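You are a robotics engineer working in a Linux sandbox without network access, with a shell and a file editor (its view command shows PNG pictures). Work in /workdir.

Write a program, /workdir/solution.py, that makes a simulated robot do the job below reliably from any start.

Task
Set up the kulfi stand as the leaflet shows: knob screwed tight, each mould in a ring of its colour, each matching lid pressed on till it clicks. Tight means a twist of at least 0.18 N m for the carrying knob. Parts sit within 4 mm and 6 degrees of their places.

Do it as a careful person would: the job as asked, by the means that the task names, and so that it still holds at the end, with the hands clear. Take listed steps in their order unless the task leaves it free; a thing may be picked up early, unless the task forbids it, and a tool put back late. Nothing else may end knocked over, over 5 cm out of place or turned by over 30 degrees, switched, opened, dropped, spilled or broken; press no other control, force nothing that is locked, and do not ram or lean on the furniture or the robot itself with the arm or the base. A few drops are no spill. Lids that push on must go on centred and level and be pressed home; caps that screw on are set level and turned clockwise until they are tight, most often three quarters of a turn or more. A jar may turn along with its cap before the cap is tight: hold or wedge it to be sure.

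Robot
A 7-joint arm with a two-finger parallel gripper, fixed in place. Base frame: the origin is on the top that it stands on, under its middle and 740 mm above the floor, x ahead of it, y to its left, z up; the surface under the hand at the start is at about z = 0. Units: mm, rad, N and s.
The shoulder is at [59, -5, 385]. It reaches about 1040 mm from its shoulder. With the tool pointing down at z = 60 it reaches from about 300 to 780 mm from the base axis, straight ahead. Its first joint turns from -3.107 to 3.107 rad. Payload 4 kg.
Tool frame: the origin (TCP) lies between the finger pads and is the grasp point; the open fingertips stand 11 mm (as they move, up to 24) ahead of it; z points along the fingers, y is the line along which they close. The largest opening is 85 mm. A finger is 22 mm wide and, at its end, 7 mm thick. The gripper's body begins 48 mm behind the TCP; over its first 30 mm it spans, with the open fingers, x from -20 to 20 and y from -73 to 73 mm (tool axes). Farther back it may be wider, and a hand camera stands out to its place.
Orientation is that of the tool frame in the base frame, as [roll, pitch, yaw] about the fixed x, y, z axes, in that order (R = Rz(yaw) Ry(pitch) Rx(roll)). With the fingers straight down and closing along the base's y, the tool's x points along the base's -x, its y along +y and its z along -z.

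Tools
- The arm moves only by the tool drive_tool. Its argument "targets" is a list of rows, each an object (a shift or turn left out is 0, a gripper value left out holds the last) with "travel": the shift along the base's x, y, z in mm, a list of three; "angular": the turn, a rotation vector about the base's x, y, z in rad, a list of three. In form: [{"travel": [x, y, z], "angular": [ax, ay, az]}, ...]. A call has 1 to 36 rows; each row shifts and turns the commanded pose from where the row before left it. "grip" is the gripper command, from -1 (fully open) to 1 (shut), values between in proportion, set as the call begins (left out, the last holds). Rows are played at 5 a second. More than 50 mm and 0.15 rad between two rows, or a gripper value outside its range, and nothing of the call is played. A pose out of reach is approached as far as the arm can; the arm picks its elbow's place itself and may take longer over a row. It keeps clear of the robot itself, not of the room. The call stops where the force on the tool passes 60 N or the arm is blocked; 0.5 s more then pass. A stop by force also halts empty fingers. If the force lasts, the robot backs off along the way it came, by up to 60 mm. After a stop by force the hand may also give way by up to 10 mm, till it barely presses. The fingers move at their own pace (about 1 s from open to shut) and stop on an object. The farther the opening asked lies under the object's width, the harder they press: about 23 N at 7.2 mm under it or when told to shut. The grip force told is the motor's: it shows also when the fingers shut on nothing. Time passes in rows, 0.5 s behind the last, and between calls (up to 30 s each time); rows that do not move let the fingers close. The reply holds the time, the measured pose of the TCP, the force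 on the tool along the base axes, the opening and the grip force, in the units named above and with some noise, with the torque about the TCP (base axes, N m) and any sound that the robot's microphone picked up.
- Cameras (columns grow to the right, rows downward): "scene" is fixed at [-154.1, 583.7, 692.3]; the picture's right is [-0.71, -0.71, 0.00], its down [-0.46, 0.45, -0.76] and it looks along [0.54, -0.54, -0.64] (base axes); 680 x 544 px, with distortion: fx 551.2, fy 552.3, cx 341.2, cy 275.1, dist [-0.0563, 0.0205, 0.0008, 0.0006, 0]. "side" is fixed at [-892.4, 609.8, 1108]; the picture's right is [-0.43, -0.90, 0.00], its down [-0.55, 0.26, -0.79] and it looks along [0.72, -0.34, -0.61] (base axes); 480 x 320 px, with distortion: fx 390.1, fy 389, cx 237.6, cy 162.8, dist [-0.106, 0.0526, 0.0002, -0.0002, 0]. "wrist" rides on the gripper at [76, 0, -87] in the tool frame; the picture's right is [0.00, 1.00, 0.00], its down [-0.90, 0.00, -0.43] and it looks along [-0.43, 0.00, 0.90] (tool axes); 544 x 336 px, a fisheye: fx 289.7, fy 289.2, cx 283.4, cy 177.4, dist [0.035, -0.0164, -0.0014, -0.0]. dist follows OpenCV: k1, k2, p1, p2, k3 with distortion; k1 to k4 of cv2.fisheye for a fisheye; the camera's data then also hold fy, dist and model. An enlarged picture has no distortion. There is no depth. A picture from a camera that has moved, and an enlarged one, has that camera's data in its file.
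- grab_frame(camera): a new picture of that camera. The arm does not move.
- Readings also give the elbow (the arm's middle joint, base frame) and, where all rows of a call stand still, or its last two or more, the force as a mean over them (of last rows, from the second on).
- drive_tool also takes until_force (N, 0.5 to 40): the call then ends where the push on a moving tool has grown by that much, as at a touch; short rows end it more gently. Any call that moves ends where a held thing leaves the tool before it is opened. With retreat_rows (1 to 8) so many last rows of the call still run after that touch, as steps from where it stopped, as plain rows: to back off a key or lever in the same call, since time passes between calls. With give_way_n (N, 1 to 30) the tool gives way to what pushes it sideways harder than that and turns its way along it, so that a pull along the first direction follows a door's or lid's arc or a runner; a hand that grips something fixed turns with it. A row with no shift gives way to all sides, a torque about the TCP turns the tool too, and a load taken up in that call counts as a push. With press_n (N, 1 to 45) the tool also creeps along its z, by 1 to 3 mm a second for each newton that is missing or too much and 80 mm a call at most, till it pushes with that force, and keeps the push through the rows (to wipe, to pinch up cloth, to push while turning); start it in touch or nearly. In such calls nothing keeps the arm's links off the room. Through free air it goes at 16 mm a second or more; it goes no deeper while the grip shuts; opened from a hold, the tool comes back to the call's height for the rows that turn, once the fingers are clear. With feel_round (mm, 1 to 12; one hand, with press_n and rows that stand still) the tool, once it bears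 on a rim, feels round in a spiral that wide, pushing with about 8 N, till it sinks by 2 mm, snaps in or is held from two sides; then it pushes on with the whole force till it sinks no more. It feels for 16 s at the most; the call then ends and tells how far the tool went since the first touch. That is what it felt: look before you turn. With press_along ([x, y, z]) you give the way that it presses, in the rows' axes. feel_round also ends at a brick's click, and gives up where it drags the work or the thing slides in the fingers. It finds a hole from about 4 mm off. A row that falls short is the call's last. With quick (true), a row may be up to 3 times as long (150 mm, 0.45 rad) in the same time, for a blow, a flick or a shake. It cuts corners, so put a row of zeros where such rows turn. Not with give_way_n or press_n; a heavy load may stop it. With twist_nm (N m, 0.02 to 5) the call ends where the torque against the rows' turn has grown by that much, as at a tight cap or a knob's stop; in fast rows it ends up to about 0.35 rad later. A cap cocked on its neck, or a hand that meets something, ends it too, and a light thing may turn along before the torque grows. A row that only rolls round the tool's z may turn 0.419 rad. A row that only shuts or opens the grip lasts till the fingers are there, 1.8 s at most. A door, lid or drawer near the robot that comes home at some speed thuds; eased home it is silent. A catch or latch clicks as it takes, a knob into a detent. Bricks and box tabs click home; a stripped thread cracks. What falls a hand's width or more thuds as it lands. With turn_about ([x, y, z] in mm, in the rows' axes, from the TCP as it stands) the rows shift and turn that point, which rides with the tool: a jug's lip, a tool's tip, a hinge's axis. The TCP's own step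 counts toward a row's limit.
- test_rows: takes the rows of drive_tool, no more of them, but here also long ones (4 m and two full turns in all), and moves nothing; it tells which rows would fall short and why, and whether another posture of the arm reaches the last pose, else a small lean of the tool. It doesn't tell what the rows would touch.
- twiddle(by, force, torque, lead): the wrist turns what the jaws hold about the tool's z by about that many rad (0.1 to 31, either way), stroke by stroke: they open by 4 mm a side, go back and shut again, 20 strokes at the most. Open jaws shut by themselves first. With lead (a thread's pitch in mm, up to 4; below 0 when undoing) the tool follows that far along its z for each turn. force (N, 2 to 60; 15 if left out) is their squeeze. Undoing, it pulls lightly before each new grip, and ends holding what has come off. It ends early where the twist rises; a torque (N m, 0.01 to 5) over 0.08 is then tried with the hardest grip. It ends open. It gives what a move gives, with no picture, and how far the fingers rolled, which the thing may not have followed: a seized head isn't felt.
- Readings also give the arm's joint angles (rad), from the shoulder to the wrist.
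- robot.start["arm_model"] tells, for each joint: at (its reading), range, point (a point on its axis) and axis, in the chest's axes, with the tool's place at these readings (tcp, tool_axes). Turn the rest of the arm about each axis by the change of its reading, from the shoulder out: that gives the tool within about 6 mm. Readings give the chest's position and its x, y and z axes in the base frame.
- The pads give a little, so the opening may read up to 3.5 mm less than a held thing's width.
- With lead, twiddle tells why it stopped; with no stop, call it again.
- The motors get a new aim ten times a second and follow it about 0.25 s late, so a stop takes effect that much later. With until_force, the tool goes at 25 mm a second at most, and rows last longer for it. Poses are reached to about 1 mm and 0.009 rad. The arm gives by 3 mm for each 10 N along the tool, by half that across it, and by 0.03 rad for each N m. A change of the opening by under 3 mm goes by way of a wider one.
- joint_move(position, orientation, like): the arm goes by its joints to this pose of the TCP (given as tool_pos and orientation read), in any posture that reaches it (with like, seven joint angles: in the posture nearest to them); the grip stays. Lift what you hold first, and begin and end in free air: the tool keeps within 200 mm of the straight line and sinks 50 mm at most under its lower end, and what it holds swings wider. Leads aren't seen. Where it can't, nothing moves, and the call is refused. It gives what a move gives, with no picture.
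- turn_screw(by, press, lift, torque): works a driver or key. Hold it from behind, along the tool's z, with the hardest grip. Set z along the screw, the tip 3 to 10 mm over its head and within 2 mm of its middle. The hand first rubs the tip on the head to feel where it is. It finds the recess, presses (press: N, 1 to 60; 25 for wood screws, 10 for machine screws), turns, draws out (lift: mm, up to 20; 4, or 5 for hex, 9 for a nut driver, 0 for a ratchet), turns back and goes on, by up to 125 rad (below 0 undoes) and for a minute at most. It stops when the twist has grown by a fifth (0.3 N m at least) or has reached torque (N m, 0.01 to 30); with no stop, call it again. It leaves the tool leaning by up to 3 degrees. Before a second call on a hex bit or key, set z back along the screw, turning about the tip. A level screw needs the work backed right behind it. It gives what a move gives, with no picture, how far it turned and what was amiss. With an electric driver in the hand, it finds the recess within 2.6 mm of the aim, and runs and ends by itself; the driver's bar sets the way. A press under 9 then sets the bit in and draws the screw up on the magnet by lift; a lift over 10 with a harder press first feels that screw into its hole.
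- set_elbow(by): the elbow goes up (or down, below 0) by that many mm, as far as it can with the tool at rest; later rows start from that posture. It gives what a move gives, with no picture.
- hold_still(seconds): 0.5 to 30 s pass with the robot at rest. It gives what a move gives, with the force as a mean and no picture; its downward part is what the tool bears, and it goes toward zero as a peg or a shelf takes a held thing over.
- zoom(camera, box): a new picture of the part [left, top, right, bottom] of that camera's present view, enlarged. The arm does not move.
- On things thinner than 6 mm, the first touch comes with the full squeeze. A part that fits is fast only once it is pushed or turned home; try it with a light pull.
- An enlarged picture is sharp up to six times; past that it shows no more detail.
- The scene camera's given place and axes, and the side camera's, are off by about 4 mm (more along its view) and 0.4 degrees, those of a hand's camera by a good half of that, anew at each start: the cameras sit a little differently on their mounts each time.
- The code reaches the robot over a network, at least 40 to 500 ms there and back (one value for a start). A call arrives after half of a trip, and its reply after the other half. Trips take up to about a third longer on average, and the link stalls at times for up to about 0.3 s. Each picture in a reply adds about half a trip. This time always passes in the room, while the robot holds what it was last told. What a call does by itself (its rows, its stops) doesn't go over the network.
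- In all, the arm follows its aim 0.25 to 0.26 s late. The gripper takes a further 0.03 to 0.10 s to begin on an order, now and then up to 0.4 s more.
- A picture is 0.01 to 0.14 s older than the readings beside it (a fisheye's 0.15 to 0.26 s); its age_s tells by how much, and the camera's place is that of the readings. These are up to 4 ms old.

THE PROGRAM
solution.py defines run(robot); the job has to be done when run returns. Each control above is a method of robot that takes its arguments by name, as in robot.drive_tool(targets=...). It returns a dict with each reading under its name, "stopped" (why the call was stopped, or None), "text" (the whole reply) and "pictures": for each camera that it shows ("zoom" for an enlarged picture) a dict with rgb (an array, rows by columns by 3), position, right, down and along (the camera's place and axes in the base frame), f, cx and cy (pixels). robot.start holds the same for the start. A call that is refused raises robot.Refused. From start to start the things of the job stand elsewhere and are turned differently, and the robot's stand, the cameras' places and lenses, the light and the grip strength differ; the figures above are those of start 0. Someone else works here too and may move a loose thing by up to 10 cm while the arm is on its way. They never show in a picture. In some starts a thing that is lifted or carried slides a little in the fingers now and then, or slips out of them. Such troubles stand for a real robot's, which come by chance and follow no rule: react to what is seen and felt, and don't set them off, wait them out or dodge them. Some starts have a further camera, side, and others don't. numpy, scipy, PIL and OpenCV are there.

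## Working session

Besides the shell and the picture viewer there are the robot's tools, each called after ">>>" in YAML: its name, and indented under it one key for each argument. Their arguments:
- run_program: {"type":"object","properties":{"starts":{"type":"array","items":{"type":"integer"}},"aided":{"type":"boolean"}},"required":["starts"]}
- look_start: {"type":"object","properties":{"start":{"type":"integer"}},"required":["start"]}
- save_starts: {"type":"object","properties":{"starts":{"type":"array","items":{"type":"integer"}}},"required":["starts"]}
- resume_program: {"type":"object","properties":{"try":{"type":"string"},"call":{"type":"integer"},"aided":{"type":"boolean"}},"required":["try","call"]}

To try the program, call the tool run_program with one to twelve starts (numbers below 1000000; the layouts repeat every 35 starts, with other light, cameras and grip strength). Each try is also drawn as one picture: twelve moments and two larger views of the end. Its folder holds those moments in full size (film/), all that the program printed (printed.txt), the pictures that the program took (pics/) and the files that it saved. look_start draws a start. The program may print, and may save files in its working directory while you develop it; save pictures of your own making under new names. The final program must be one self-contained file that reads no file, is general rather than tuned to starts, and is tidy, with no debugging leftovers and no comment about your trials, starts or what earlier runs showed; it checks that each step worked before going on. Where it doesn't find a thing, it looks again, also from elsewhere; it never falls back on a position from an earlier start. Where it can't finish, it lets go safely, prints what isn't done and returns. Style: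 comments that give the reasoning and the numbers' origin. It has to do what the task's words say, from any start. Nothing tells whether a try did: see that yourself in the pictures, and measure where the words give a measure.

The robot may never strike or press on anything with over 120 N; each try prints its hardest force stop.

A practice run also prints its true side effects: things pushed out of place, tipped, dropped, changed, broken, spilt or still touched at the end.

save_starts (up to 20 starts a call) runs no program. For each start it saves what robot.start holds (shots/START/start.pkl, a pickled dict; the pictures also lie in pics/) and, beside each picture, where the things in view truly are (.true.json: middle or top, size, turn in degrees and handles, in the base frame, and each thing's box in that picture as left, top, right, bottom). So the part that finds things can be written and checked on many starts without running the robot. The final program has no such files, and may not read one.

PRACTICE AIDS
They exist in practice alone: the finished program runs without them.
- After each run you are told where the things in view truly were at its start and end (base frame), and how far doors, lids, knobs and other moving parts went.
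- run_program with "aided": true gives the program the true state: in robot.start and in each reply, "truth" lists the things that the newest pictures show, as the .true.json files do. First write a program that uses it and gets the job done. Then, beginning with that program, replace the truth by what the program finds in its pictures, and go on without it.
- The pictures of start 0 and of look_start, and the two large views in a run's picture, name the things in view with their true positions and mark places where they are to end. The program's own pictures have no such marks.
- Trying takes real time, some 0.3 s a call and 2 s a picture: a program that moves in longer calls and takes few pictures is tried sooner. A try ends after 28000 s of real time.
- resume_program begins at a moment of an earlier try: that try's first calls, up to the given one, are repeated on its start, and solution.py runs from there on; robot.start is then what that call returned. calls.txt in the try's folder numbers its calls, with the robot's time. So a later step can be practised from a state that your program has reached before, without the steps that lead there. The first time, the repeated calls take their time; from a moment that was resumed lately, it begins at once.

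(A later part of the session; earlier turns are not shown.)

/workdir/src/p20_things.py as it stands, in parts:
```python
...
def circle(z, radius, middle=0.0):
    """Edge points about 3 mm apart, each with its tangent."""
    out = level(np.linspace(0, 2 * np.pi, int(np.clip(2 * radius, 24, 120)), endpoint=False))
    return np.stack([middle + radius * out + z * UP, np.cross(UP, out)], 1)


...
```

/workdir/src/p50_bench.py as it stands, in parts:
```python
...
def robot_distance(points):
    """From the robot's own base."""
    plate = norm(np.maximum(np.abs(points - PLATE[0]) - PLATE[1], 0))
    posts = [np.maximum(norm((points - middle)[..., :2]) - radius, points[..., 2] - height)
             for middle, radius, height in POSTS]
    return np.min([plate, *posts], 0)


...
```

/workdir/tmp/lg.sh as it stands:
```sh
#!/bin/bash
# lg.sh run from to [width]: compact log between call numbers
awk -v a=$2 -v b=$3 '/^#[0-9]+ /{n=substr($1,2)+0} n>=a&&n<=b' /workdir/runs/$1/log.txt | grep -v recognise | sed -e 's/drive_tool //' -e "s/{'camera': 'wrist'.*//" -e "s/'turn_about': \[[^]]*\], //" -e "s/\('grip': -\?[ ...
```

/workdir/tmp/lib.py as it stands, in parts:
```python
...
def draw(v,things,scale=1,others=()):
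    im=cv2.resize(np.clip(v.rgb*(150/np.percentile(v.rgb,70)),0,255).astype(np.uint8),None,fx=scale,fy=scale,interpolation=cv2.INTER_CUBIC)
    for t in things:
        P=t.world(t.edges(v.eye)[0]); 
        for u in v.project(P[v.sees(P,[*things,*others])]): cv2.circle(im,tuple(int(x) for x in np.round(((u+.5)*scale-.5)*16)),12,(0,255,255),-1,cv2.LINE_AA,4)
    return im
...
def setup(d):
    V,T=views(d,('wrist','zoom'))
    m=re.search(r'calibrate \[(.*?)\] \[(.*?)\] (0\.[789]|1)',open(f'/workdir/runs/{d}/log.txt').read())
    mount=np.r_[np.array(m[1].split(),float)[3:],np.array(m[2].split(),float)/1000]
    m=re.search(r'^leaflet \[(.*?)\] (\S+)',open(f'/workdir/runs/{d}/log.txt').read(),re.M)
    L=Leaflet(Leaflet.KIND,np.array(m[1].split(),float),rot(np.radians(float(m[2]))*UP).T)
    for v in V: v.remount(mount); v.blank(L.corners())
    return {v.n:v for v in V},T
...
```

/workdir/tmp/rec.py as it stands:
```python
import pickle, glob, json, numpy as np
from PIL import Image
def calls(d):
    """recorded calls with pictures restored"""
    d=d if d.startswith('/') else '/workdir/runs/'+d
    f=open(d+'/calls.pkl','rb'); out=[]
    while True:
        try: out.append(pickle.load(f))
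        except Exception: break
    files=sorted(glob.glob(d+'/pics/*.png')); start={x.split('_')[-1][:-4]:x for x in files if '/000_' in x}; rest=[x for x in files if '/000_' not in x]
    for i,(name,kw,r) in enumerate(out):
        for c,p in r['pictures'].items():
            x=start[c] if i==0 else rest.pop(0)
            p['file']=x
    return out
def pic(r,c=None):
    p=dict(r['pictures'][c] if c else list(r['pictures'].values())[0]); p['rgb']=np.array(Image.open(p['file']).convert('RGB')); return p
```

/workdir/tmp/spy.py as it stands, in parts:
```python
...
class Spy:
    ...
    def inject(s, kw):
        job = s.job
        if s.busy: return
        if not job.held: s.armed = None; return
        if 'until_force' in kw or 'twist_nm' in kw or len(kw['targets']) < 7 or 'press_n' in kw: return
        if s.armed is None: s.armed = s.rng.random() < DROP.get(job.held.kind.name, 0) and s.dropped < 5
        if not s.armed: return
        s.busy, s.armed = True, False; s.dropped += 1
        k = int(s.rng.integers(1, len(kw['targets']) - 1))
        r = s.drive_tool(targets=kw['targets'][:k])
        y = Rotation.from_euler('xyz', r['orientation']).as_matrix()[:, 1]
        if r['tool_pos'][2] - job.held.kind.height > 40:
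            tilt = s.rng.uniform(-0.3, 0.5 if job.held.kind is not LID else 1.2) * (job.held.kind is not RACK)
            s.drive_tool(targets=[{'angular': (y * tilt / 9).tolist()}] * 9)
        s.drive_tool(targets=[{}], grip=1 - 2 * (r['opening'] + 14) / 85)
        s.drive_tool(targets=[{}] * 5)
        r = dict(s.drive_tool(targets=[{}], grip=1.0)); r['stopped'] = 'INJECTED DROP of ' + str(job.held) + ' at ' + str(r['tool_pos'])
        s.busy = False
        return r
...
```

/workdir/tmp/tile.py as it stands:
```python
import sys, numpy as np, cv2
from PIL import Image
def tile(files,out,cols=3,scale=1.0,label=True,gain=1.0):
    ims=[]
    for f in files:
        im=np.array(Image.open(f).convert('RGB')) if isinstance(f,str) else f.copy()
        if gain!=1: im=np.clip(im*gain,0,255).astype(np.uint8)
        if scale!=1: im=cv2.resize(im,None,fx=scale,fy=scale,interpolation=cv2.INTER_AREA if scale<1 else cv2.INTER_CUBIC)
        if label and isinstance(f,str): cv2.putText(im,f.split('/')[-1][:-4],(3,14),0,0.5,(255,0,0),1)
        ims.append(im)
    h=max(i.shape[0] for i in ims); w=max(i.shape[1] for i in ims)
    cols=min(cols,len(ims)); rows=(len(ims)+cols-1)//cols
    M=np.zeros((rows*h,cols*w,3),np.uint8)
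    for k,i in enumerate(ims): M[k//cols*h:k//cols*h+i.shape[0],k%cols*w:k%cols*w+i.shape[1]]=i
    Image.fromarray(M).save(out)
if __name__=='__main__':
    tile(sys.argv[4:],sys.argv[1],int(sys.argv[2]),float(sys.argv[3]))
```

```bash
cd /workdir; tmp/lg.sh 024_start10 40 70 230
```

```text
#40 zoom 
   held white spacer moved [-0.27 -0.12  0.03] axis [ 0.01 -0.   -0.  ] 0.96 err [-0.0, 0.6, 0.2]
   stand [216.15 184.68   0.  ] -1.2 0.85 truth [-0.9, 0.7, -0.5, -0.2]
#41 {until_force: 6, n: 4, d: [1.1, -1.2, -14.2]} t 74.4 [217.5, 186.5, 132.6] F [0.7, -0.2, 0.6] Mz 0.02 w 23.6  
#42 {n: 1, d: [-0.9, -0.3, -1.4]} t 75.1 [216.4, 186.0, 129.5] F [0.1, 0.1, 0.1] Mz 0.01 w 23.6  
#43 {n: 1, d: [-0.2, 0.0, 0.8]} t 75.9 [216.5, 186.4, 131.1] F [0.1, 0.3, -0.2] Mz -0.01 w 23.6  
#44 {n: 1, d: [-0.2, -0.3, -0.3]} t 76.6 [216.0, 185.3, 129.5] F [-0.3, 0.1, 0.4] Mz 0.0 w 23.6  
#45 {n: 1, d: [0.1, 0.5, 0.8]} t 77.4 [216.1, 185.6, 130.9] F [-0.2, 0.0, -0.2] Mz 0.01 w 23.6  
#46 {until_force: 4, n: 4, d: [0.0, 0.0, -89.3]} t 81.2 [215.7, 186.4, 57.5] F [0.8, -0.4, -0.1] Mz 0.0 w 23.6 stopped in row 4: the force on the tool changed by as much as was asked; the commanded pose now lies on the rows line, 
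   feel at 9.9
#47 {press_n: 10, feel_round: 4, press_along: [0, 0, -1], n: 3, } t 89.9 [216.7, 188.0, 47.2] F [0.8, -0.8, 2.4] Mz -0.01 w 23.6 stopped in row 3: it sank and bears again, or is held from two sides {the tool went since the first t
   inserted -0.4 
#48 {grip: 0.24, n: 1, } t 90.9 [216.7, 188.0, 47.1] F [0.0, 0.0, -1.5] Mz 0.0 w 31.5  
#49 {n: 6, d: [0.0, 0.0, 114.9]} t 93.1 [216.0, 187.3, 162.4] F [0.9, -0.3, 0.3] Mz 0.0 w 31.5  
#50 zoom 
   stand [216.55 185.03   0.  ] -1.1 0.90 truth [-0.5, 0.0, -0.5, -0.1]
   fitted white spacer [-0.08  0.52 -0.69] [-0. -0.] 0.99 err [0.4, 0.6, -0.7]
   done white spacer clicked False truth ([0.4, 0.6, -0.7], {centre: [216.0, 185.0, 25.0], yaw: -55.0, tilt: 0, foot_top_z: [7.0, 43.0]})
#51 {grip: -0.03, n: 1, } t 94.3 [216.0, 187.4, 162.3] F [-0.4, 0.1, 0.3] Mz 0.01 w 43.6  
pick rack [ -6.8 263.6   0. ] merit 25.8 [ -6.54 265.38  34.9    1.43  -0.12]
#52 {n: 9, d: [-222.5, 78.0, -37.3]} t 96.7 [-7.6, 263.2, 124.6] F [1.0, -1.5, 0.3] Mz 0.0 w 43.6  
#53 grab_frame 
   seen rack [ -8.83 263.1    0.  ] shift 2.1 err [0.2, 1.1, 0.0, -0.4]
#54 {until_force: 6, n: 5, d: [-1.0, 1.7, -70.5]} t 100.9 [-5.4, 265.6, 53.7] F [0.4, -0.1, 0.4] Mz -0.02 w 43.6  
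#55 {n: 1, d: [-2.2, -0.5, 0.3]} t 101.7 [-7.4, 266.4, 54.9] F [0.0, -0.8, -0.1] Mz 0.04 w 43.6  
#56 {n: 1, d: [-0.8, -1.1, -0.6]} t 102.4 [-8.7, 265.0, 54.7] F [-0.5, 0.0, -0.4] Mz 0.01 w 43.6  
#57 {until_force: 6, n: 1, d: [0.1, -0.1, -19.8]} t 103.8 [-8.0, 264.9, 33.8] F [0.2, -0.6, -0.3] Mz 0.01 w 43.6  
#58 {grip: 1.0, n: 1, } t 104.9 [-8.0, 265.0, 34.1] F [-0.3, -0.1, 0.8] Mz -0.01 w 26.0  
#59 {n: 3, d: [0.0, 0.0, 18.0]} t 106.1 [-8.6, 266.3, 51.4] F [0.1, 0.5, -0.5] Mz 0.0 w 26.0  
place rack [216.55 185.03  43.  ] merit 22.5 [216.86 187.    77.1    1.41  -0.12]
#60 {n: 15, d: [225.5, -79.3, 86.7]} t 109.9 [219.2, 190.1, 144.1] F [1.9, 5.9, 1.4] Mz -0.01 w 26.0  
#61 zoom 
   held rack moved [ 6.66 -0.24 -2.  ] axis [-0.33  0.    0.1 ] 0.34 err [0.0, -0.8, 2.3, 7.5]
TROUBLE the rack is not to be made out in the hand
#62 {until_force: 10, n: 2, d: [0.0, 0.0, 35.9]} t 113.0 [217.2, 186.1, 177.1] F [0.4, -0.1, -0.9] Mz 0.04 w 26.0  
place rack [216.55 185.03  43.  ] merit 21.6 [218.41 185.74  77.1    0.37  -0.12]
#63 {n: 11, d: [1.2, -0.4, -39.0]} t 115.7 [222.5, 185.5, 138.8] F [8.0, -3.1, 7.4] Mz 0.08 w 26.0  
#64 zoom 
   held rack moved [-6.61  0.26 -0.56] axis [ 0.37 -0.    0.03] 0.35 err [-2.7, -1.0, 1.9, 6.0]
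TROUBLE the rack is not to be made out in the hand
#65 {until_force: 10, n: 2, d: [0.0, 0.0, 41.2]} t 118.7 [218.4, 188.0, 177.0] F [3.3, 0.3, -1.5] Mz -0.03 w 26.0  
place rack [216.55 185.03  43.  ] merit 10.4 [218.41 185.74  77.1    0.37  -0.12]
#66 {n: 4, d: [0.0, -2.3, -38.9]} t 120.1 [217.8, 182.1, 139.5] F [2.3, -4.0, 1.9] Mz -0.03 w 25.7  
#67 zoom 
   held rack moved [-3.97  0.67  0.06] axis [ 0.2  0.  -0. ] 0.32 err [-2.8, -1.9, 1.6, 7.1]
TROUBLE the rack is not to be made out in the hand
#68 {until_force: 10, n: 2, d: [0.0, 0.0, 40.5]} t 123.1 [216.2, 185.9, 178.5] F [-0.3, 0.0, -0.2] Mz -0.03 w 25.7  
TROUBLE there is no room to set the rack down
#69 {until_force: 10, n: 1, d: [0.0, 0.0, 1.5]} t 123.8 [217.2, 184.5, 179.7] F [0.3, -0.8, 0.3] Mz -0.02 w 25.7  
TROUBLE there is no room to set the rack down
#70 {until_force: 10, n: 1, d: [0.0, 0.0, 1.0]} t 124.8 [217.7, 184.9, 179.9] F [0.0, -0.8, 0.0] Mz 0.0 w 25.7  
TROUBLE there is no room to set the rack down
```

View /workdir/runs/024_start10/film.png

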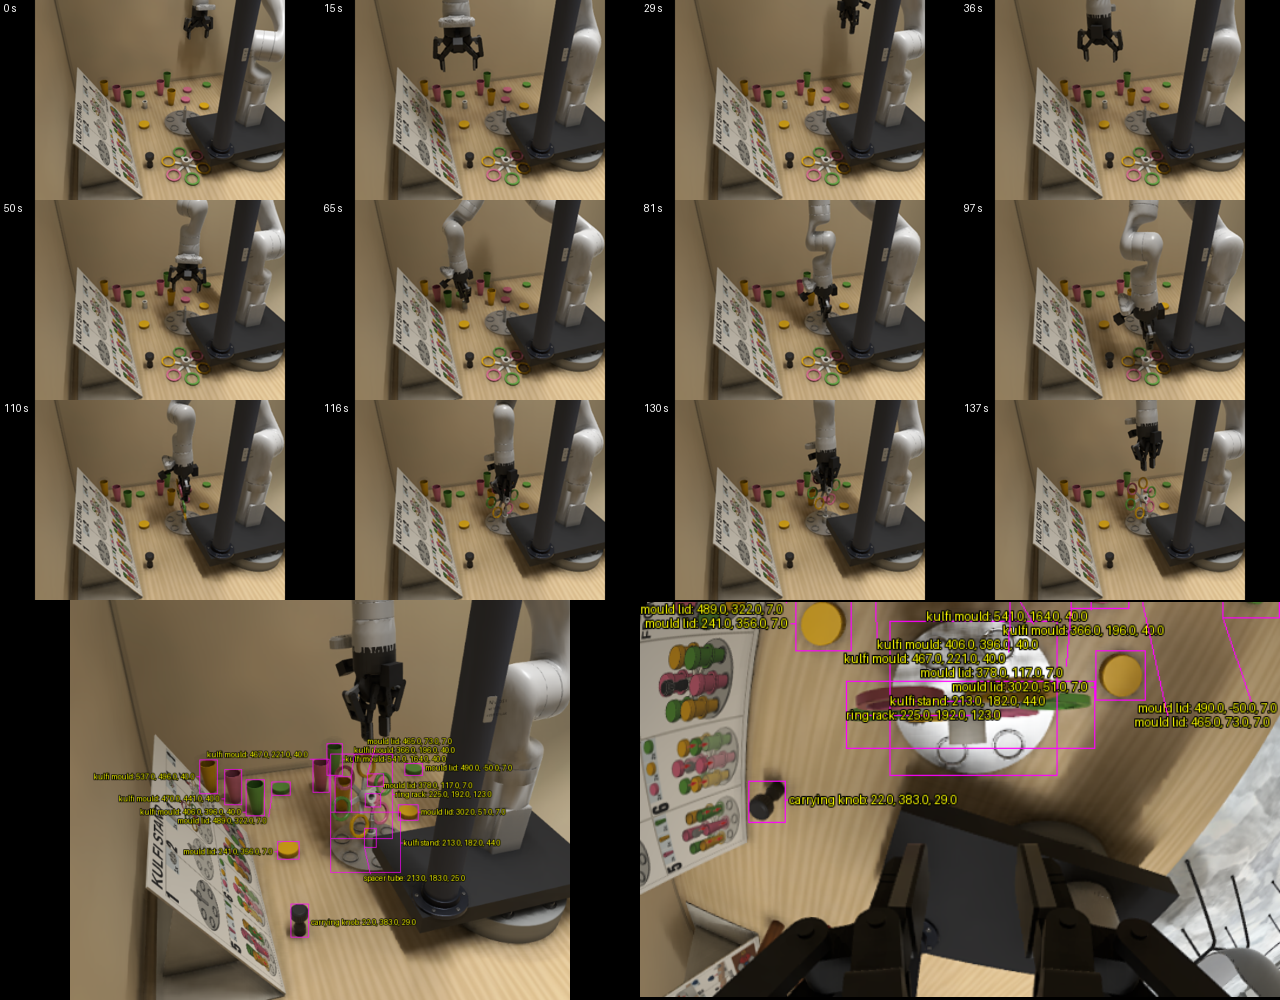

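```bash
cd /workdir/tmp; cat > a8.py <<'E'
from lib import *
C=calls('024_start10')
n,k,r=C[60]; p=np.array(C[59][2]['tool_pos'])
print(p, C[59][2]['orientation'])
for t in k['targets']:
    p=p+t['travel']; print(p, np.array(t['angular']), 'plate gap %.1f'%robot_distance((circle(-25,87)[:,0]+p)).min())
print(r['text'])
V,T=setup('024_start10')
print([t for t in V[61].truth if 'rack' in t['name']])
ims=[cv2.resize(draw(V[n],[]),(640,420)) for n in (53,61)]
cv2.imwrite('o.png',np.hstack(ims)[...,::-1])
E
python3 a8.py
```

```text
[ -8.6 266.3  51.4] [3.14, 0.119, 1.424]
[ -7.86 277.93  51.4 ] [ 0.  0. -0.] plate gap -4.8
[ -7.86 277.93  67.15] [0. 0. 0.] plate gap -4.8
[ -7.86 277.93  98.64] [0. 0. 0.] plate gap -4.8
[ -7.86 277.93 130.14] [0. 0. 0.] plate gap -4.8
[ -7.86 277.93 145.88] [0. 0. 0.] plate gap -4.8
[ 10.86 270.36 145.88] [ 0. -0. -0.] plate gap -5.5
[ 48.32 255.2  145.88] [ 0. -0. -0.] plate gap 2.9
[ 85.77 240.05 145.88] [ 0. -0. -0.] plate gap 22.1
[123.22 224.89 145.88] [ 0. -0. -0.] plate gap 39.9
[160.68 209.73 145.88] [ 0. -0. -0.] plate gap 39.9
[198.13 194.58 145.88] [ 0. -0. -0.] plate gap 39.9
[216.86 187.   145.88] [ 0. -0. -0.] plate gap 41.1
[216.86 187.   138.1 ] [0. 0. 0.] plate gap 33.6
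[216.86 187.   138.1 ] [0. 0. 0.] plate gap 33.6
[216.86 187.   138.1 ] [0. 0. 0.] plate gap 33.6
time: 109.9
tool_pos: [219.2, 190.1, 144.1]
orientation: [-3.142, 0.1, 1.419]
force: [1.9, 5.9, 1.4]
mean force: [2.19, 5.22, 0.53]
wrist_torque: [0.41, -0.22, -0.01]
opening: 26.0
finger_force: 29.6
joint angles: [0.473, 0.579, -0.606, 2.389, 0.82, 0.497, -0.367]
elbow: [264.7, 98.2, 738.2]
joints allow a turn about the tool's z of: [4.887, -4.014]
chest position: [0.0, -0.0, 384.8]
chest axes: [[1.0, 0.0, 0.0], [0.0, 1.0, 0.0], [0.0, 0.0, 1.0]]
[{'name': 'ring rack', 'centre': [219.0, 191.0, 123.0], 'size': [174.0, 157.0, 30.0], 'yaw': -10.0, 'tilt': 80, 'foot_top_z': [34.0, 212.0]}]
```

View /workdir/tmp/o.png

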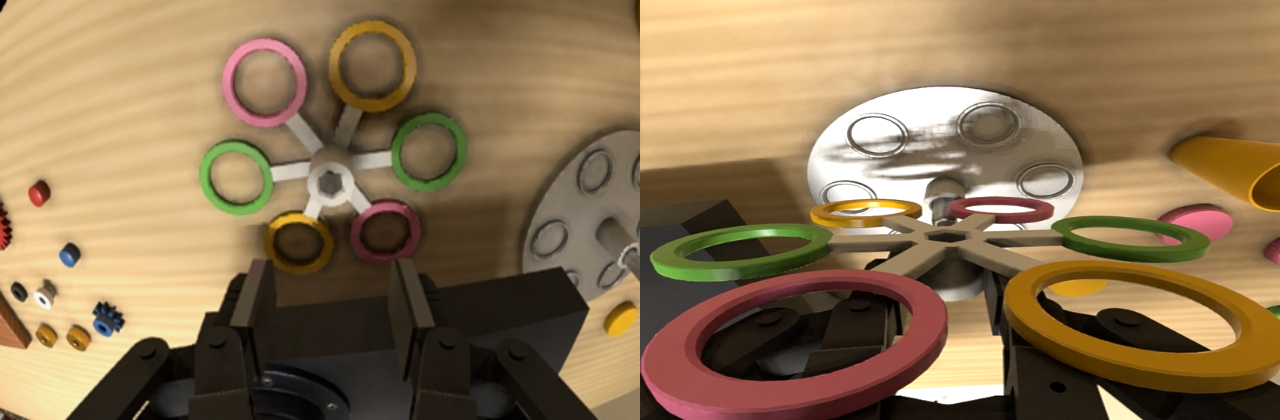

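```bash
cd /workdir; tmp/lg.sh 024_start0 216 250 330 | grep -v "^#2[2-9][0-9] {n:"; echo ...; tmp/lg.sh 024_start0 325 357 330 | grep -v "^#3[2-9][0-9] {n:" | tail -22; grep -n "^leaflet\|^found" runs/024_start0/log.txt
```

```text
#216 grab_frame 
   seen green mould [741.53 112.88   0.  ] shift 1.1 err [-0.5, 0.9, 0.0]
#217 {until_force: 6, n: 4, d: [2.0, 0.4, -32.4]} t 421.8 [742.4, 113.1, 107.8] F [0.7, -0.1, 0.1] Mz 0.0 w 58.4  
#218 {until_force: 6, n: 1, d: [-0.9, -0.2, -23.2]} t 423.6 [741.4, 112.3, 84.9] F [0.0, -0.7, 0.0] Mz 0.04 w 58.4  
#219 {grip: 1.0, n: 1, } t 425.3 [741.4, 112.3, 85.1] F [0.5, 0.0, -0.6] Mz 0.02 w 40.0  
place green mould [314.52  99.69   7.  ] merit 26.5 [314.06  99.76  92.1   -0.15   0.  ]
TROUBLE stopped in row 7: the held thing left the tool
#222 {until_force: 10, n: 1, d: [0.0, 0.0, 1.0]} t 429.5 [656.2, 111.8, 190.3] F [0.6, -0.6, -0.1] Mz -0.01 w 0.0  
#223 {grip: -1.0, n: 1, } t 431.3 [656.4, 111.5, 189.8] F [0.0, 0.2, 0.0] Mz -0.04 w 85.1  
#225 grab_frame 
#227 grab_frame 
#229 grab_frame 
     stained [745.  32.  40.] 0.66 | [745.  32.  16.] 0.65 | [745.  32.  40.] 0.63 | [745.  84.  16.] 0.59 | [381.  -0.  58.] 0.59 | [419.  20. 100.] 0.56 | [381.  -0.  58.] 0.54 | [381.  -0.  58.] 0.52 |
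     guesses [385.   3.  55.] [0.9 0.4 0.3] 0.50 57 | [410.  12.  90.] [-0.  0. -1.] 0.50 48 | [376.  -1.  64.] [0.2 0.1 1. ] 0.47 26 | [381.   1.  58.] [-0.2 -0.  -1. ] 0.50 25 | [380.   1.  57.] [-0.4 -0.9  0. ] 0.42 19 |
search green mould [657.21 111.83 105.2 ] -> (array([384.94,   2.91,  54.54]), array([0.87, 0.4 , 0.3 ]), np.float64(0.5022222222222222), ([-19.1, -9.1, 4.5], {centre: [404.0, 12.0, 50.0], yaw: 164.0, tilt: 11, foot_top_z: [5.0, 94.0]}))
#231 zoom 
#233 zoom 
#235 zoom 
     guesses [383.   4.  57.] [0.9 0.4 0.2] 0.47 44 | [385.   6.  44.] [-0.9 -0.4  0.3] 0.45 25 | [382.  -0.  62.] [ 0.1  1.  -0.1] 0.38 19 | [382.   5.  46.] [-1.   0.1  0.2] 0.38 11 | [385.   8.  37.] [-0.9  0.5  0.2] 0.36 6 |
   close (array([383.33,   4.14,  57.06]), array([0.87, 0.43, 0.24]), np.float64(0.46788990825688076), ([-20.7, -7.9, 7.1], {centre: [404.0, 12.0, 50.0], yaw: 164.0, tilt: 11, foot_top_z: [5.0, 94.0]}))
TROUBLE the green mould is not near [657. 112.]
#236 {until_force: 10, n: 1, d: [0.0, 0.0, 1.0]} t 459.7 [384.6, 0.4, 189.9] F [-0.8, 0.6, 0.5] Mz 0.01 w 85.1  
#237 {grip: -1.0, n: 1, } t 460.5 [384.6, 0.4, 189.8] F [0.2, 0.3, 0.8] Mz 0.01 w 85.1  
#239 grab_frame 
#241 grab_frame 
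#243 grab_frame 
     stained [745.  84.  40.] 0.78 | [377. -14.  16.] 0.73 | [425.  30.  58.] 0.62 | [377. -14.  40.] 0.60 | [425.  30.  58.] 0.58 | [451.  50. 100.] 0.56 | [425.  30.  58.] 0.55 | [425.  30.  58.] 0.53 |
     guesses [432.  40.  90.] [-0.8 -0.4  0.4] 0.54 40 | [376. -18.  16.] [-0.   1.   0.1] 0.55 36 | [429.  35.  64.] [-0.9 -0.5 -0.1] 0.48 34 | [422.  28.  58.] [0.5 0.8 0.2] 0.45 33 | [374. -15.  22.] [ 0.4  0.9 -0.1] 0.65 29 |
search green mould [707.29 208.36   0.  ] -> (array([432.28,  39.59,  90.37]), array([-0.82, -0.43,  0.38]), np.float64(0.5419847328244275), ([14.3, -32.4, 43.4], {centre: [418.0, 72.0, 47.0], yaw: -59.0, tilt: 0, foot_top_z: [7.0, 87.0]}))
#245 zoom 
#247 zoom 
#249 zoom 
     guesses [431.  40.  95.] [-0.6 -0.7 -0.3] 0.44 48 | [430.  37.  85.] [-0.8 -0.6  0. ] 0.42 37 | [433.  43.  84.] [-0.5  0.9  0.1] 0.42 36 | [429.  37.  86.] [-0.7 -0.5  0.5] 0.37 19 | [432.  40.  76.] [-0.1 -0.  -1. ] 0.36 8 |
   close (array([431.04,  39.79,  94.72]), array([-0.6 , -0.75, -0.28]), np.float64(0.4440677966101695), ([13.0, -32.2, 47.7], {centre: [418.0, 72.0, 47.0], yaw: -59.0, tilt: 0, foot_top_z: [7.0, 87.0]}))
TROUBLE the green mould is not near [707. 208.]
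#250 {until_force: 10, n: 1, d: [0.0, 0.0, 1.0]} t 488.9 [431.8, 39.5, 206.7] F [0.9, -1.5, 0.7] Mz 0.01 w 85.1  
...
   seen yellow mould [722.5  -75.05   0.  ] shift 0.5 err [-0.5, -0.0, 0.0]
   seen pink lid [ 564.53 -178.18    0.  ] shift 1.2 err [0.5, 1.8, -0.5]
#344 {until_force: 6, n: 4, d: [-1.2, -1.2, -31.4]} t 676.0 [720.0, -73.0, 107.5] F [0.1, 0.0, 0.4] Mz -0.01 w 58.0  
#345 {until_force: 6, n: 1, d: [-0.0, 0.4, -23.7]} t 677.6 [720.9, -73.0, 83.1] F [0.3, -0.2, -0.2] Mz 0.0 w 58.0  
#346 {grip: 1.0, n: 1, } t 678.8 [720.8, -73.0, 83.1] F [0.4, 0.0, 1.0] Mz 0.03 w 38.5  
place yellow mould [298.26  39.86   7.  ] merit 5.6 [300.89  39.61  90.1   -0.1   -0.48]
#349 zoom 
   held yellow mould moved [-3.17 -0.4   1.59] axis [ 0.03  0.   -0.02] 1.00 err [-0.7, 0.7, 0.4]
   stand [357.52  56.01   0.  ] 14.8 0.65 truth [-1.5, 1.0, -0.5, -2.2]
#350 {until_force: 6, n: 6, d: [1.7, 0.8, -53.3]} t 690.2 [301.9, 39.3, 135.6] F [-0.4, -0.8, -0.1] Mz 0.01 w 38.5  
#352 {until_force: 4, n: 3, d: [0.0, 0.0, -51.4]} t 693.8 [301.1, 39.1, 90.8] F [0.4, -1.3, 0.7] Mz 0.0 w 38.5 stopped in row 3: the force on the tool changed by as much as was asked; the commanded pose now lies on the rows line, as far along as the tool got 
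   inserted 0.6 
#353 {grip: -0.12, n: 1, } t 695.0 [301.8, 39.7, 89.8] F [-0.6, -0.2, 0.5] Mz -0.02 w 48.8  
#355 zoom 
   stand [357.93  55.78   0.  ] 14.9 0.57 truth [-1.1, 0.8, -0.5, -2.1]
   fitted yellow mould [ 0.21 -0.36 -1.  ] [-0.01  0.  ] 0.62 err [-1.7, 0.9, -1.0]
   done yellow mould clicked False truth ([-1.7, 0.9, -1.0], {centre: [300.0, 39.0, 47.0], yaw: 38.0, tilt: 1, foot_top_z: [7.0, 88.0]})
   fitted yellow mould [ 0.53 -0.4  -0.01] [-0.01  0.01] 0.63 err [-1.2, 0.9, -0.0]
#356 {grip: -0.36, n: 1, } t 698.2 [301.2, 40.3, 161.9] F [-0.7, 0.4, 0.4] Mz -0.02 w 58.9  
pick green mould [435.84  68.55  31.31] merit -inf None
TROUBLE there is no room to grip the green mould
#357 {until_force: 10, n: 1, d: [0.0, 0.0, 18.1]} t 699.6 [301.6, 39.6, 180.7] F [0.2, 0.0, -0.1] Mz -0.03 w 58.9  
25:leaflet [420.28 318.79   0.  ] 46.5794325293009 stand [359.81  57.9    0.  ]
62:found 17 15 [(-43, 596), (46, 732), (136, 520)]
```

View /workdir/runs/024_start0/film.png

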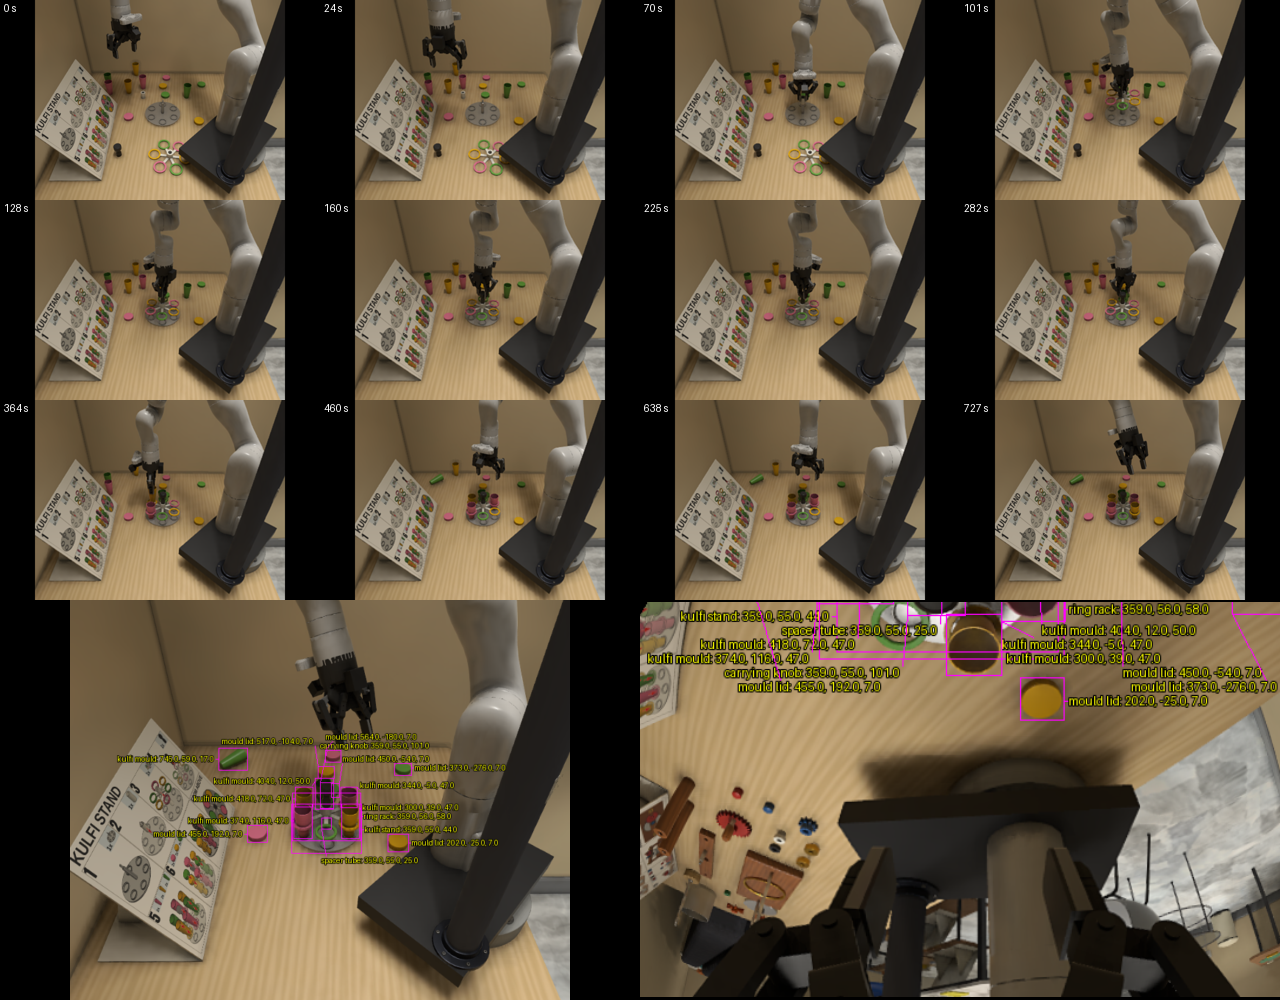

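```bash
cd /workdir; grep -n "^place green mould" runs/024_start0/log.txt | head -3; n=$(grep -n "^place green mould" runs/024_start0/log.txt | head -1 | cut -d: -f1); sed -n "$((n-8)),$((n+22))p" runs/024_start0/log.txt | grep -v recognise | sed -e 's/drive_tool //' -e "s/'//g" | cut -c1-240; grep -h "   done .*mould" runs/02[14]_*/log.txt | grep -o "'tilt': [0-9]*" | sort | uniq -c
```

```text
256:place green mould [400.61  11.39   7.  ] merit 27.2 [400.76  11.36  92.6   -0.23   0.  ]
394:place green mould [314.52  99.69   7.  ] merit 26.5 [314.06  99.76  92.1   -0.15   0.  ]
   seen green lid [449.32 -53.7    0.  ] shift 1.0 err [-0.7, 0.3, -0.5]
   seen green mould [ 363.05 -126.96    0.  ] shift 1.1 err [0.0, 1.0, 0.0]
   seen green lid [ 372.64 -273.84    0.  ] shift 1.5 err [-0.4, 2.2, -0.5]
#147 {until_force: 6, n: 4, d: [1.1, 0.3, -30.4]} t 266.9 [363.7, -127.1, 107.0] F [0.6, 0.1, -0.6] Mz -0.01 w 58.0 q [-0.4  0.6  0.   2.3 -0.1  0.2  0.5]  
#148 {until_force: 6, n: 1, d: [-0.7, 0.1, -22.4]} t 268.4 [363.2, -126.8, 85.4] F [0.1, 0.5, 0.7] Mz -0.01 w 58.0 q [-0.4  0.7  0.   2.3 -0.1  0.2  0.5]  
#149 {grip: 1.0, n: 1, d: [0.0, 0.0, 0.0]} t 270.3 [363.2, -126.7, 85.6] F [-0.3, -0.4, 0.1] Mz 0.01 w 38.9 q [-0.4  0.7  0.   2.3 -0.1  0.2  0.5]  
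#150 {n: 3, d: [0.0, 0.0, 18.0]} t 271.5 [363.4, -126.3, 104.3] F [-0.4, -0.2, -0.9] Mz -0.03 w 38.9 q [-0.4  0.6  0.   2.3 -0.1  0.2  0.5]  
place green mould [400.61  11.39   7.  ] merit 27.2 [400.76  11.36  92.6   -0.23   0.  ]
#151 {n: 7, d: [37.4, 137.7, 85.3]} t 273.6 [401.0, 9.4, 188.3] F [-0.2, 0.6, -0.4] Mz 0.01 w 38.9 q [ 0.2  0.4  0.2  2.2 -0.2  0.6 -0.1]  
#152 zoom {camera: wrist, box: [129, 73, 358, 303]} 
   held green mould moved [ 1.34  0.29 -0.  ] axis [-0.01 -0.01  0.  ] 0.79 err [0.6, 0.3, -0.3]
   stand [359.46  58.83   0.  ] 11.5 0.66 truth [-0.5, 0.8, -0.5, -2.5]
#153 {until_force: 6, n: 6, d: [-0.4, 3.3, -50.7]} t 277.2 [400.0, 12.6, 137.7] F [1.0, -0.5, 0.4] Mz 0.03 w 38.9 q [ 0.2  0.6  0.2  2.2 -0.2  0.4 -0. ]  
#154 {n: 1, d: [0.4, 0.2, -0.1]} t 278.0 [400.1, 12.6, 137.8] F [0.7, 0.4, 0.9] Mz 0.0 w 38.9 q [ 0.2  0.6  0.2  2.2 -0.2  0.4 -0. ]  
#155 {n: 1, d: [0.3, 0.2, -0.1]} t 278.9 [400.8, 13.3, 137.9] F [0.5, -0.3, 0.2] Mz 0.01 w 38.9 q [ 0.2  0.6  0.2  2.2 -0.2  0.4 -0. ]  
#156 {n: 1, d: [-0.1, -0.3, -0.2]} t 279.7 [400.8, 13.2, 137.8] F [0.5, -0.8, -0.2] Mz 0.02 w 38.9 q [ 0.2  0.6  0.2  2.2 -0.2  0.4 -0. ]  
#157 {until_force: 4, n: 3, d: [0.0, 0.0, -51.2]} t 282.4 [400.6, 13.5, 95.9] F [-0.5, 0.5, -0.1] Mz -0.01 w 38.9 q [ 0.1  0.7  0.1  2.2 -0.3  0.3 -0. ] stopped in row 3: the force on the tool changed by as much as was asked; the commanded 
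   feel at 3.3
#158 {press_n: 10, feel_round: 4, press_along: [0, 0, -1], n: 3, d: [0.0, 0.0, 0.0]} t 299.4 [405.6, 8.8, 93.5] F [2.3, 1.8, 5.3] Mz -0.01 w 38.8 q [ 0.1  0.7  0.1  2.2 -0.2  0.3  0. ]  {the tool went since the first touch: [3.8, -4.5, -2.0
   inserted 0.9 
#159 {grip: -0.12941176470588234, n: 1, d: [0.0, 0.0, 0.0]} t 300.8 [405.6, 8.9, 93.6] F [1.0, 0.0, 0.6] Mz 0.02 w 47.7 q [ 0.1  0.7  0.1  2.2 -0.2  0.3  0. ]  
#160 {n: 5, d: [0.0, 0.0, 68.4]} t 302.5 [403.6, 5.9, 159.4] F [0.4, 0.4, 0.4] Mz 0.0 w 47.7 q [ 0.1  0.5  0.2  2.2 -0.2  0.5 -0. ]  
#161 zoom {camera: wrist, box: [108, 78, 354, 321]} 
   stand [359.55  58.05   0.  ] 10.5 0.57 truth [-0.4, 1.1, -0.5, -2.5]
   fitted green mould [ 0.18 -0.89  0.18] [-0.03  0.06] 0.66 err [1.3, -0.8, -2.9]
   done green mould clicked False truth ([1.3, -0.8, -2.9], {centre: [401.0, 12.0, 50.0], yaw: 157.0, tilt: 7, foot_top_z: [7.0, 93.0]})
   fitted green mould [ 0.05 -0.99  0.  ] [-0.03  0.06] 0.68 err [1.2, -0.8, -3.1]
#162 {grip: -0.3647058823529412, n: 1, d: [0.0, 0.0, 0.0]} t 304.2 [403.5, 5.8, 159.2] F [0.7, 0.5, -0.5] Mz -0.02 w 57.5 q [ 0.1  0.5  0.2  2.2 -0.2  0.5 -0. ]  
pick pink mould [587.58 -15.68   0.  ] merit 27.4 [587.58 -15.68  84.64  -0.16   0.  ]
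#163 {n: 8, d: [184.1, -21.5, -19.6]} t 306.6 [586.8, -14.6, 139.5] F [0.4, -0.5, 0.0] Mz 0.01 w 57.5 q [ 0.1  0.8  0.2  1.6 -0.2  0.8  0. ]  
     43 'tilt': 0
      3 'tilt': 1
      1 'tilt': 7
```

```bash
cd /workdir; tmp/lg.sh 024_start32 356 390 300 | grep -v "^#3[7-9][0-9] {n:"
```

```text
#356 {n: 15, d: [281.2, -6.4, -114.2]} t 585.9 [523.0, -62.5, 58.6] F [-0.2, 0.1, -0.8] Mz 0.01 w 46.0  
#357 {until_force: 3, n: 2, d: [0.0, 0.0, -40.0]} t 588.0 [523.1, -63.4, 32.0] F [-0.5, -0.1, -0.3] Mz -0.03 w 46.0 stopped in row 2: the force on the tool changed by as much as was asked; the commanded pose now lies on the rows line, as far along as the tool got 
#358 {grip: -0.19, n: 1, } t 588.9 [522.4, -62.5, 32.0] F [0.3, -0.3, -0.4] Mz -0.02 w 50.7  
#359 {n: 6, d: [0.0, 0.0, 113.0]} t 590.7 [523.0, -61.9, 141.4] F [0.1, -0.5, 0.0] Mz 0.01 w 50.7  
#360 {grip: -0.50, n: 1, } t 591.8 [523.0, -61.9, 141.2] F [-1.1, -0.3, 0.3] Mz 0.04 w 64.2  
pick yellow lid [526.73 -63.28   0.  ] merit 19.1 [530.88 -63.28  26.26   0.    -0.24]
#361 {n: 6, d: [7.9, -1.4, -16.2]} t 593.7 [530.9, -63.4, 125.8] F [-0.5, 0.3, 0.4] Mz 0.02 w 64.2  
#362 grab_frame 
   seen pink lid [ 613.88 -254.06    0.  ] shift 2.0 err [-0.1, 1.9, -0.5]
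   seen yellow lid [521.48 -63.72   0.  ] shift 5.3 err [0.5, 1.3, -0.5]
#363 {until_force: 6, n: 5, d: [-5.3, -0.3, -84.5]} t 598.2 [526.3, -64.9, 41.8] F [-0.4, 0.8, -0.2] Mz 0.02 w 64.2  
#364 {n: 1, d: [-0.5, 0.8, -0.4]} t 599.0 [526.6, -63.2, 42.1] F [-0.4, 0.0, 0.1] Mz 0.0 w 64.2  
#365 {until_force: 6, n: 1, d: [-1.0, -0.5, -15.8]} t 600.1 [524.4, -64.5, 25.6] F [-1.3, 0.0, -0.4] Mz 0.01 w 64.2  
#366 {grip: 1.0, n: 1, } t 601.8 [524.7, -64.6, 25.6] F [1.5, 0.5, 0.5] Mz -0.01 w 46.0  
#367 {n: 3, d: [0.0, 0.0, 18.0]} t 603.0 [524.1, -63.3, 43.3] F [-0.2, 0.6, -0.6] Mz 0.0 w 46.0  
place yellow lid [261.96 -54.41  77.  ] merit 12.8 [265.19 -54.42 102.6   -0.    -0.24]
#368 {n: 14, d: [-283.9, 8.9, 128.3]} t 606.4 [240.8, -55.4, 173.2] F [0.4, -0.7, 0.5] Mz 0.02 w 46.0  
#369 zoom 
   held yellow lid moved [ 3.36 -0.22 12.57] axis [ 0.01 -0.   -0.  ] 0.39 err [-0.1, -0.2, -12.9]
   stand [312.32 -90.29   0.  ] 25.6 0.74 truth [0.3, 1.7, -0.5, 0.6]
   fitted yellow mould [ 0.29  0.06 -0.  ] [ 0. -0.] 0.82 err [0.4, 0.3, -0.0]
#370 {until_force: 6, n: 6, d: [23.9, 0.5, -44.6]} t 610.3 [264.6, -54.2, 127.4] F [-1.0, 0.6, 0.3] Mz 0.0 w 46.0  
#372 {until_force: 4, n: 1, d: [0.0, 0.0, -19.3]} t 612.4 [263.9, -55.3, 109.6] F [-1.3, 0.0, 0.8] Mz -0.01 w 46.0  
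   inserted -6.0 
TROUBLE the yellow lid did not go home
#373 {until_force: 10, n: 3, d: [0.0, 0.0, 70.4]} t 615.8 [262.7, -54.5, 181.4] F [-0.4, 0.4, -0.5] Mz -0.03 w 46.0  
place yellow lid [262.14 -54.69  77.  ] merit 15.9 [262.91 -57.15 115.64  -1.18  -0.23]
#375 zoom 
   held yellow lid moved [-0.17 -0.07  0.03] axis [-0.01  0.01  0.  ] 0.49 err [0.2, -0.3, -13.3]
   stand [312.09 -90.56   0.  ] 25.6 0.74 truth [0.1, 1.4, -0.5, 0.6]
   fitted yellow mould [-0.28 -0.29 -0.  ] [-0.  0.] 0.77 err [-0.0, -0.2, -0.0]
#376 {until_force: 6, n: 7, d: [7.6, -24.1, -55.2]} t 623.5 [263.1, -55.9, 129.4] F [-0.2, -0.3, -0.4] Mz 0.03 w 46.0  
#382 {until_force: 4, n: 1, d: [0.0, 0.0, -18.8]} t 628.9 [262.1, -59.0, 111.3] F [-1.3, 0.0, 0.5] Mz 0.0 w 46.0 stopped in row 1: the force on the tool changed by as much as was asked; the commanded pose now lies on the rows line, as far along as the tool got 
#383 {until_force: 15, n: 1, d: [0.0, 0.0, -8.0]} t 629.8 [262.1, -58.6, 104.6] F [0.2, 0.1, -0.6] Mz 0.01 w 46.0  
   inserted -11.0 
#384 {grip: -0.19, n: 1, } t 630.7 [262.1, -58.7, 104.6] F [-0.4, -0.4, -0.6] Mz 0.04 w 51.2  
#386 zoom 
   stand [312.44 -90.87   0.  ] 25.7 0.69 truth [0.4, 1.1, -0.5, 0.7]
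   fitted yellow lid [-0.46  0.38  0.11] [-0.01 -0.  ] 0.90 err [0.6, 1.0, -1.4]
   done yellow lid clicked False truth ([0.6, 1.0, -1.4], {centre: [261.0, -56.0, 85.0], yaw: 20.0, tilt: 0, foot_top_z: [78.0, 91.0]})
#387 {grip: 1.0, n: 1, } t 634.2 [262.0, -59.7, 164.3] F [-0.1, 0.2, 0.2] Mz 0.0 w 0.0  
TROUBLE there is no room to press the yellow lid
#388 {grip: 0.81, n: 1, } t 635.2 [262.0, -59.7, 164.3] F [-0.7, -0.2, 0.9] Mz 0.04 w 8.2  
#389 {until_force: 10, n: 1, d: [0.0, 0.0, 15.7]} t 636.4 [262.9, -59.5, 180.2] F [0.6, -0.6, -0.6] Mz -0.03 w 8.2  
#390 {grip: -1.0, n: 1, } t 638.1 [263.1, -59.4, 180.3] F [-0.1, 0.3, 0.7] Mz 0.0 w 85.4  
```

```bash
cd /workdir; tmp/lg.sh 024_start32 336 356 260; cd tmp; cat > a8.py <<'E'
from lib import *
V,T=setup('024_start32'); V0,T0=setup('024_start0')
ns=[n for n in V if 336<n<390]; print(ns)
ims=[cv2.resize(draw(V[n],[]),(520,400)) for n in ns if V[n].model!='fisheye'][:4]+[cv2.resize(draw(V0[n],[]),(520,400)) for n in (152,161)]
cv2.imwrite('o.png',np.vstack([np.hstack(ims[:3]),np.hstack(ims[3:6])])[...,::-1])
E
python3 a8.py
```

```text
#336 zoom 
   stand [312.53 -91.24   0.  ] 25.6 0.69 truth [0.5, 0.8, -0.5, 0.6]
   fitted yellow lid [-1.59  0.38  1.43] [-0.   -0.01] 0.85 err [0.1, 0.7, -0.1]
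   done yellow lid clicked False truth ([0.1, 0.7, -0.1], {centre: [362.0, -127.0, 85.0], yaw: 103.0, tilt: 0, foot_top_z: [78.0, 91.0]})
#337 {grip: 1.0, n: 1, } t 546.9 [364.3, -128.0, 160.3] F [-0.2, 0.8, 0.1] Mz 0.03 w 0.0  
#338 {n: 4, d: [-0.5, 1.3, -34.1]} t 548.3 [362.5, -127.0, 125.8] F [-0.1, -0.4, -0.3] Mz -0.01 w 0.0  
#339 {n: 1, d: [0.9, 0.2, 0.3]} t 549.1 [364.0, -126.5, 127.0] F [0.5, 0.6, 0.3] Mz 0.01 w 0.0  
#340 {until_force: 25, n: 1, d: [0.0, 0.0, -24.0]} t 550.9 [364.6, -126.7, 113.8] F [0.1, -0.5, 4.2] Mz 0.01 w 0.0 stopped in row 1: the force on the tool changed by as much as was asked; the commanded pose now lies on the rows line, as far along as the tool g
   pressed -0.43635208501673617 snap
#341 {n: 5, d: [0.0, 0.0, 62.4]} t 552.4 [361.5, -126.7, 175.4] F [0.2, 0.2, 0.2] Mz -0.01 w 0.0  
#342 {grip: -0.50, n: 1, } t 554.1 [361.5, -126.7, 175.2] F [-1.5, -0.4, 0.3] Mz 0.02 w 63.8  
pick yellow lid [ 398.2  -419.47    0.  ] merit 18.2 [ 402.   -417.79   26.26    0.42   -0.24]
#343 {n: 10, d: [40.5, -291.1, -50.2]} t 556.9 [406.6, -417.1, 125.3] F [0.6, -1.5, 0.9] Mz 0.0 w 63.5  
#344 grab_frame 
   seen yellow lid [ 398.32 -418.5     0.  ] shift 1.0 err [0.3, 1.5, -0.5]
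#345 {until_force: 6, n: 5, d: [-4.5, 0.3, -84.0]} t 561.3 [399.4, -417.4, 44.4] F [-0.1, 0.7, 0.5] Mz 0.0 w 63.9  
#346 {n: 1, d: [1.9, 0.4, -2.2]} t 562.1 [401.4, -416.3, 42.1] F [0.1, 0.4, 0.4] Mz -0.01 w 63.9  
#347 {until_force: 6, n: 1, d: [0.7, -0.5, -15.8]} t 563.3 [402.2, -418.0, 25.8] F [0.3, -0.1, 0.4] Mz 0.02 w 63.9  
#348 {grip: 1.0, n: 1, } t 564.9 [402.3, -418.0, 26.2] F [0.7, 0.1, 0.6] Mz 0.0 w 46.0  
#349 {n: 3, d: [0.0, 0.0, 18.0]} t 566.1 [402.6, -417.1, 44.1] F [0.4, 0.8, -0.5] Mz 0.01 w 46.0  
place yellow lid [262.38 -55.79  77.  ] merit 12.7 [266.22 -55.81 103.2   -0.01  -0.24]
#350 {n: 16, d: [-161.4, 361.5, 128.1]} t 569.9 [240.4, -56.0, 169.0] F [0.0, -0.2, -1.3] Mz 0.0 w 46.0  
#351 zoom 
   held yellow lid moved [-1.77  0.22  3.03] axis [ 0.38  0.   -0.02] 0.42 err [0.6, -0.2, -2.7]
   stand [312.07 -90.31   0.  ] 25.6 0.71 truth [0.1, 1.7, -0.5, 0.6]
   fitted yellow mould [ 0.35 -0.16 -0.01] [-0. -0.] 0.74 err [-0.0, 0.1, -0.0]
place yellow lid [261.95 -54.78  77.  ] merit 1.8 [264.27 -59.26 105.96   2.09   0.15]
#352 {n: 23, d: [36.3, -25.0, 6.0]} t 575.4 [276.2, -80.0, 176.9] F [-0.2, 0.3, 0.3] Mz -0.01 w 46.0  
#353 zoom 
   held yellow lid moved [ 1.94 -0.22 -3.42] axis [-0.39 -0.    0.02] 0.81 err [-0.8, 0.5, 0.6]
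   stand [311.87 -90.99   0.  ] 25.5 0.72 truth [-0.1, 1.0, -0.5, 0.5]
   fitted yellow mould [-0.    0.01  0.  ] [-0. -0.] 0.93 err [-0.3, -0.4, -0.0]
place yellow lid [261.55 -55.18  77.  ] merit 11.4 [265.37 -55.21 102.83  -0.01  -0.25]
#354 {n: 23, d: [-35.8, 24.9, -5.1]} t 581.1 [242.2, -54.3, 172.1] F [-0.5, -0.3, -0.4] Mz -0.02 w 46.0  
#355 zoom 
   held yellow lid moved [-2.21 -0.15  6.16] axis [ 0.35  0.   -0.03] 0.40 err [-0.1, -0.1, -5.0]
   stand [312.2  -90.06   0.  ] 25.6 0.73 truth [0.2, 1.9, -0.5, 0.6]
   fitted yellow mould [ 0.06  0.33 -0.  ] [0. 0.] 0.77 err [0.1, 0.5, -0.0]
place None None merit -inf None
set down yellow lid 0 [527.05 -60.51  -0.  ] 26.202097712698627 [523.4  -60.68  37.93   0.     0.1 ]
#356 {n: 15, d: [281.2, -6.4, -114.2]} t 585.9 [523.0, -62.5, 58.6] F [-0.2, 0.1, -0.8] Mz 0.01 w 46.0  
[344, 351, 353, 355, 362, 369, 375, 386]
```

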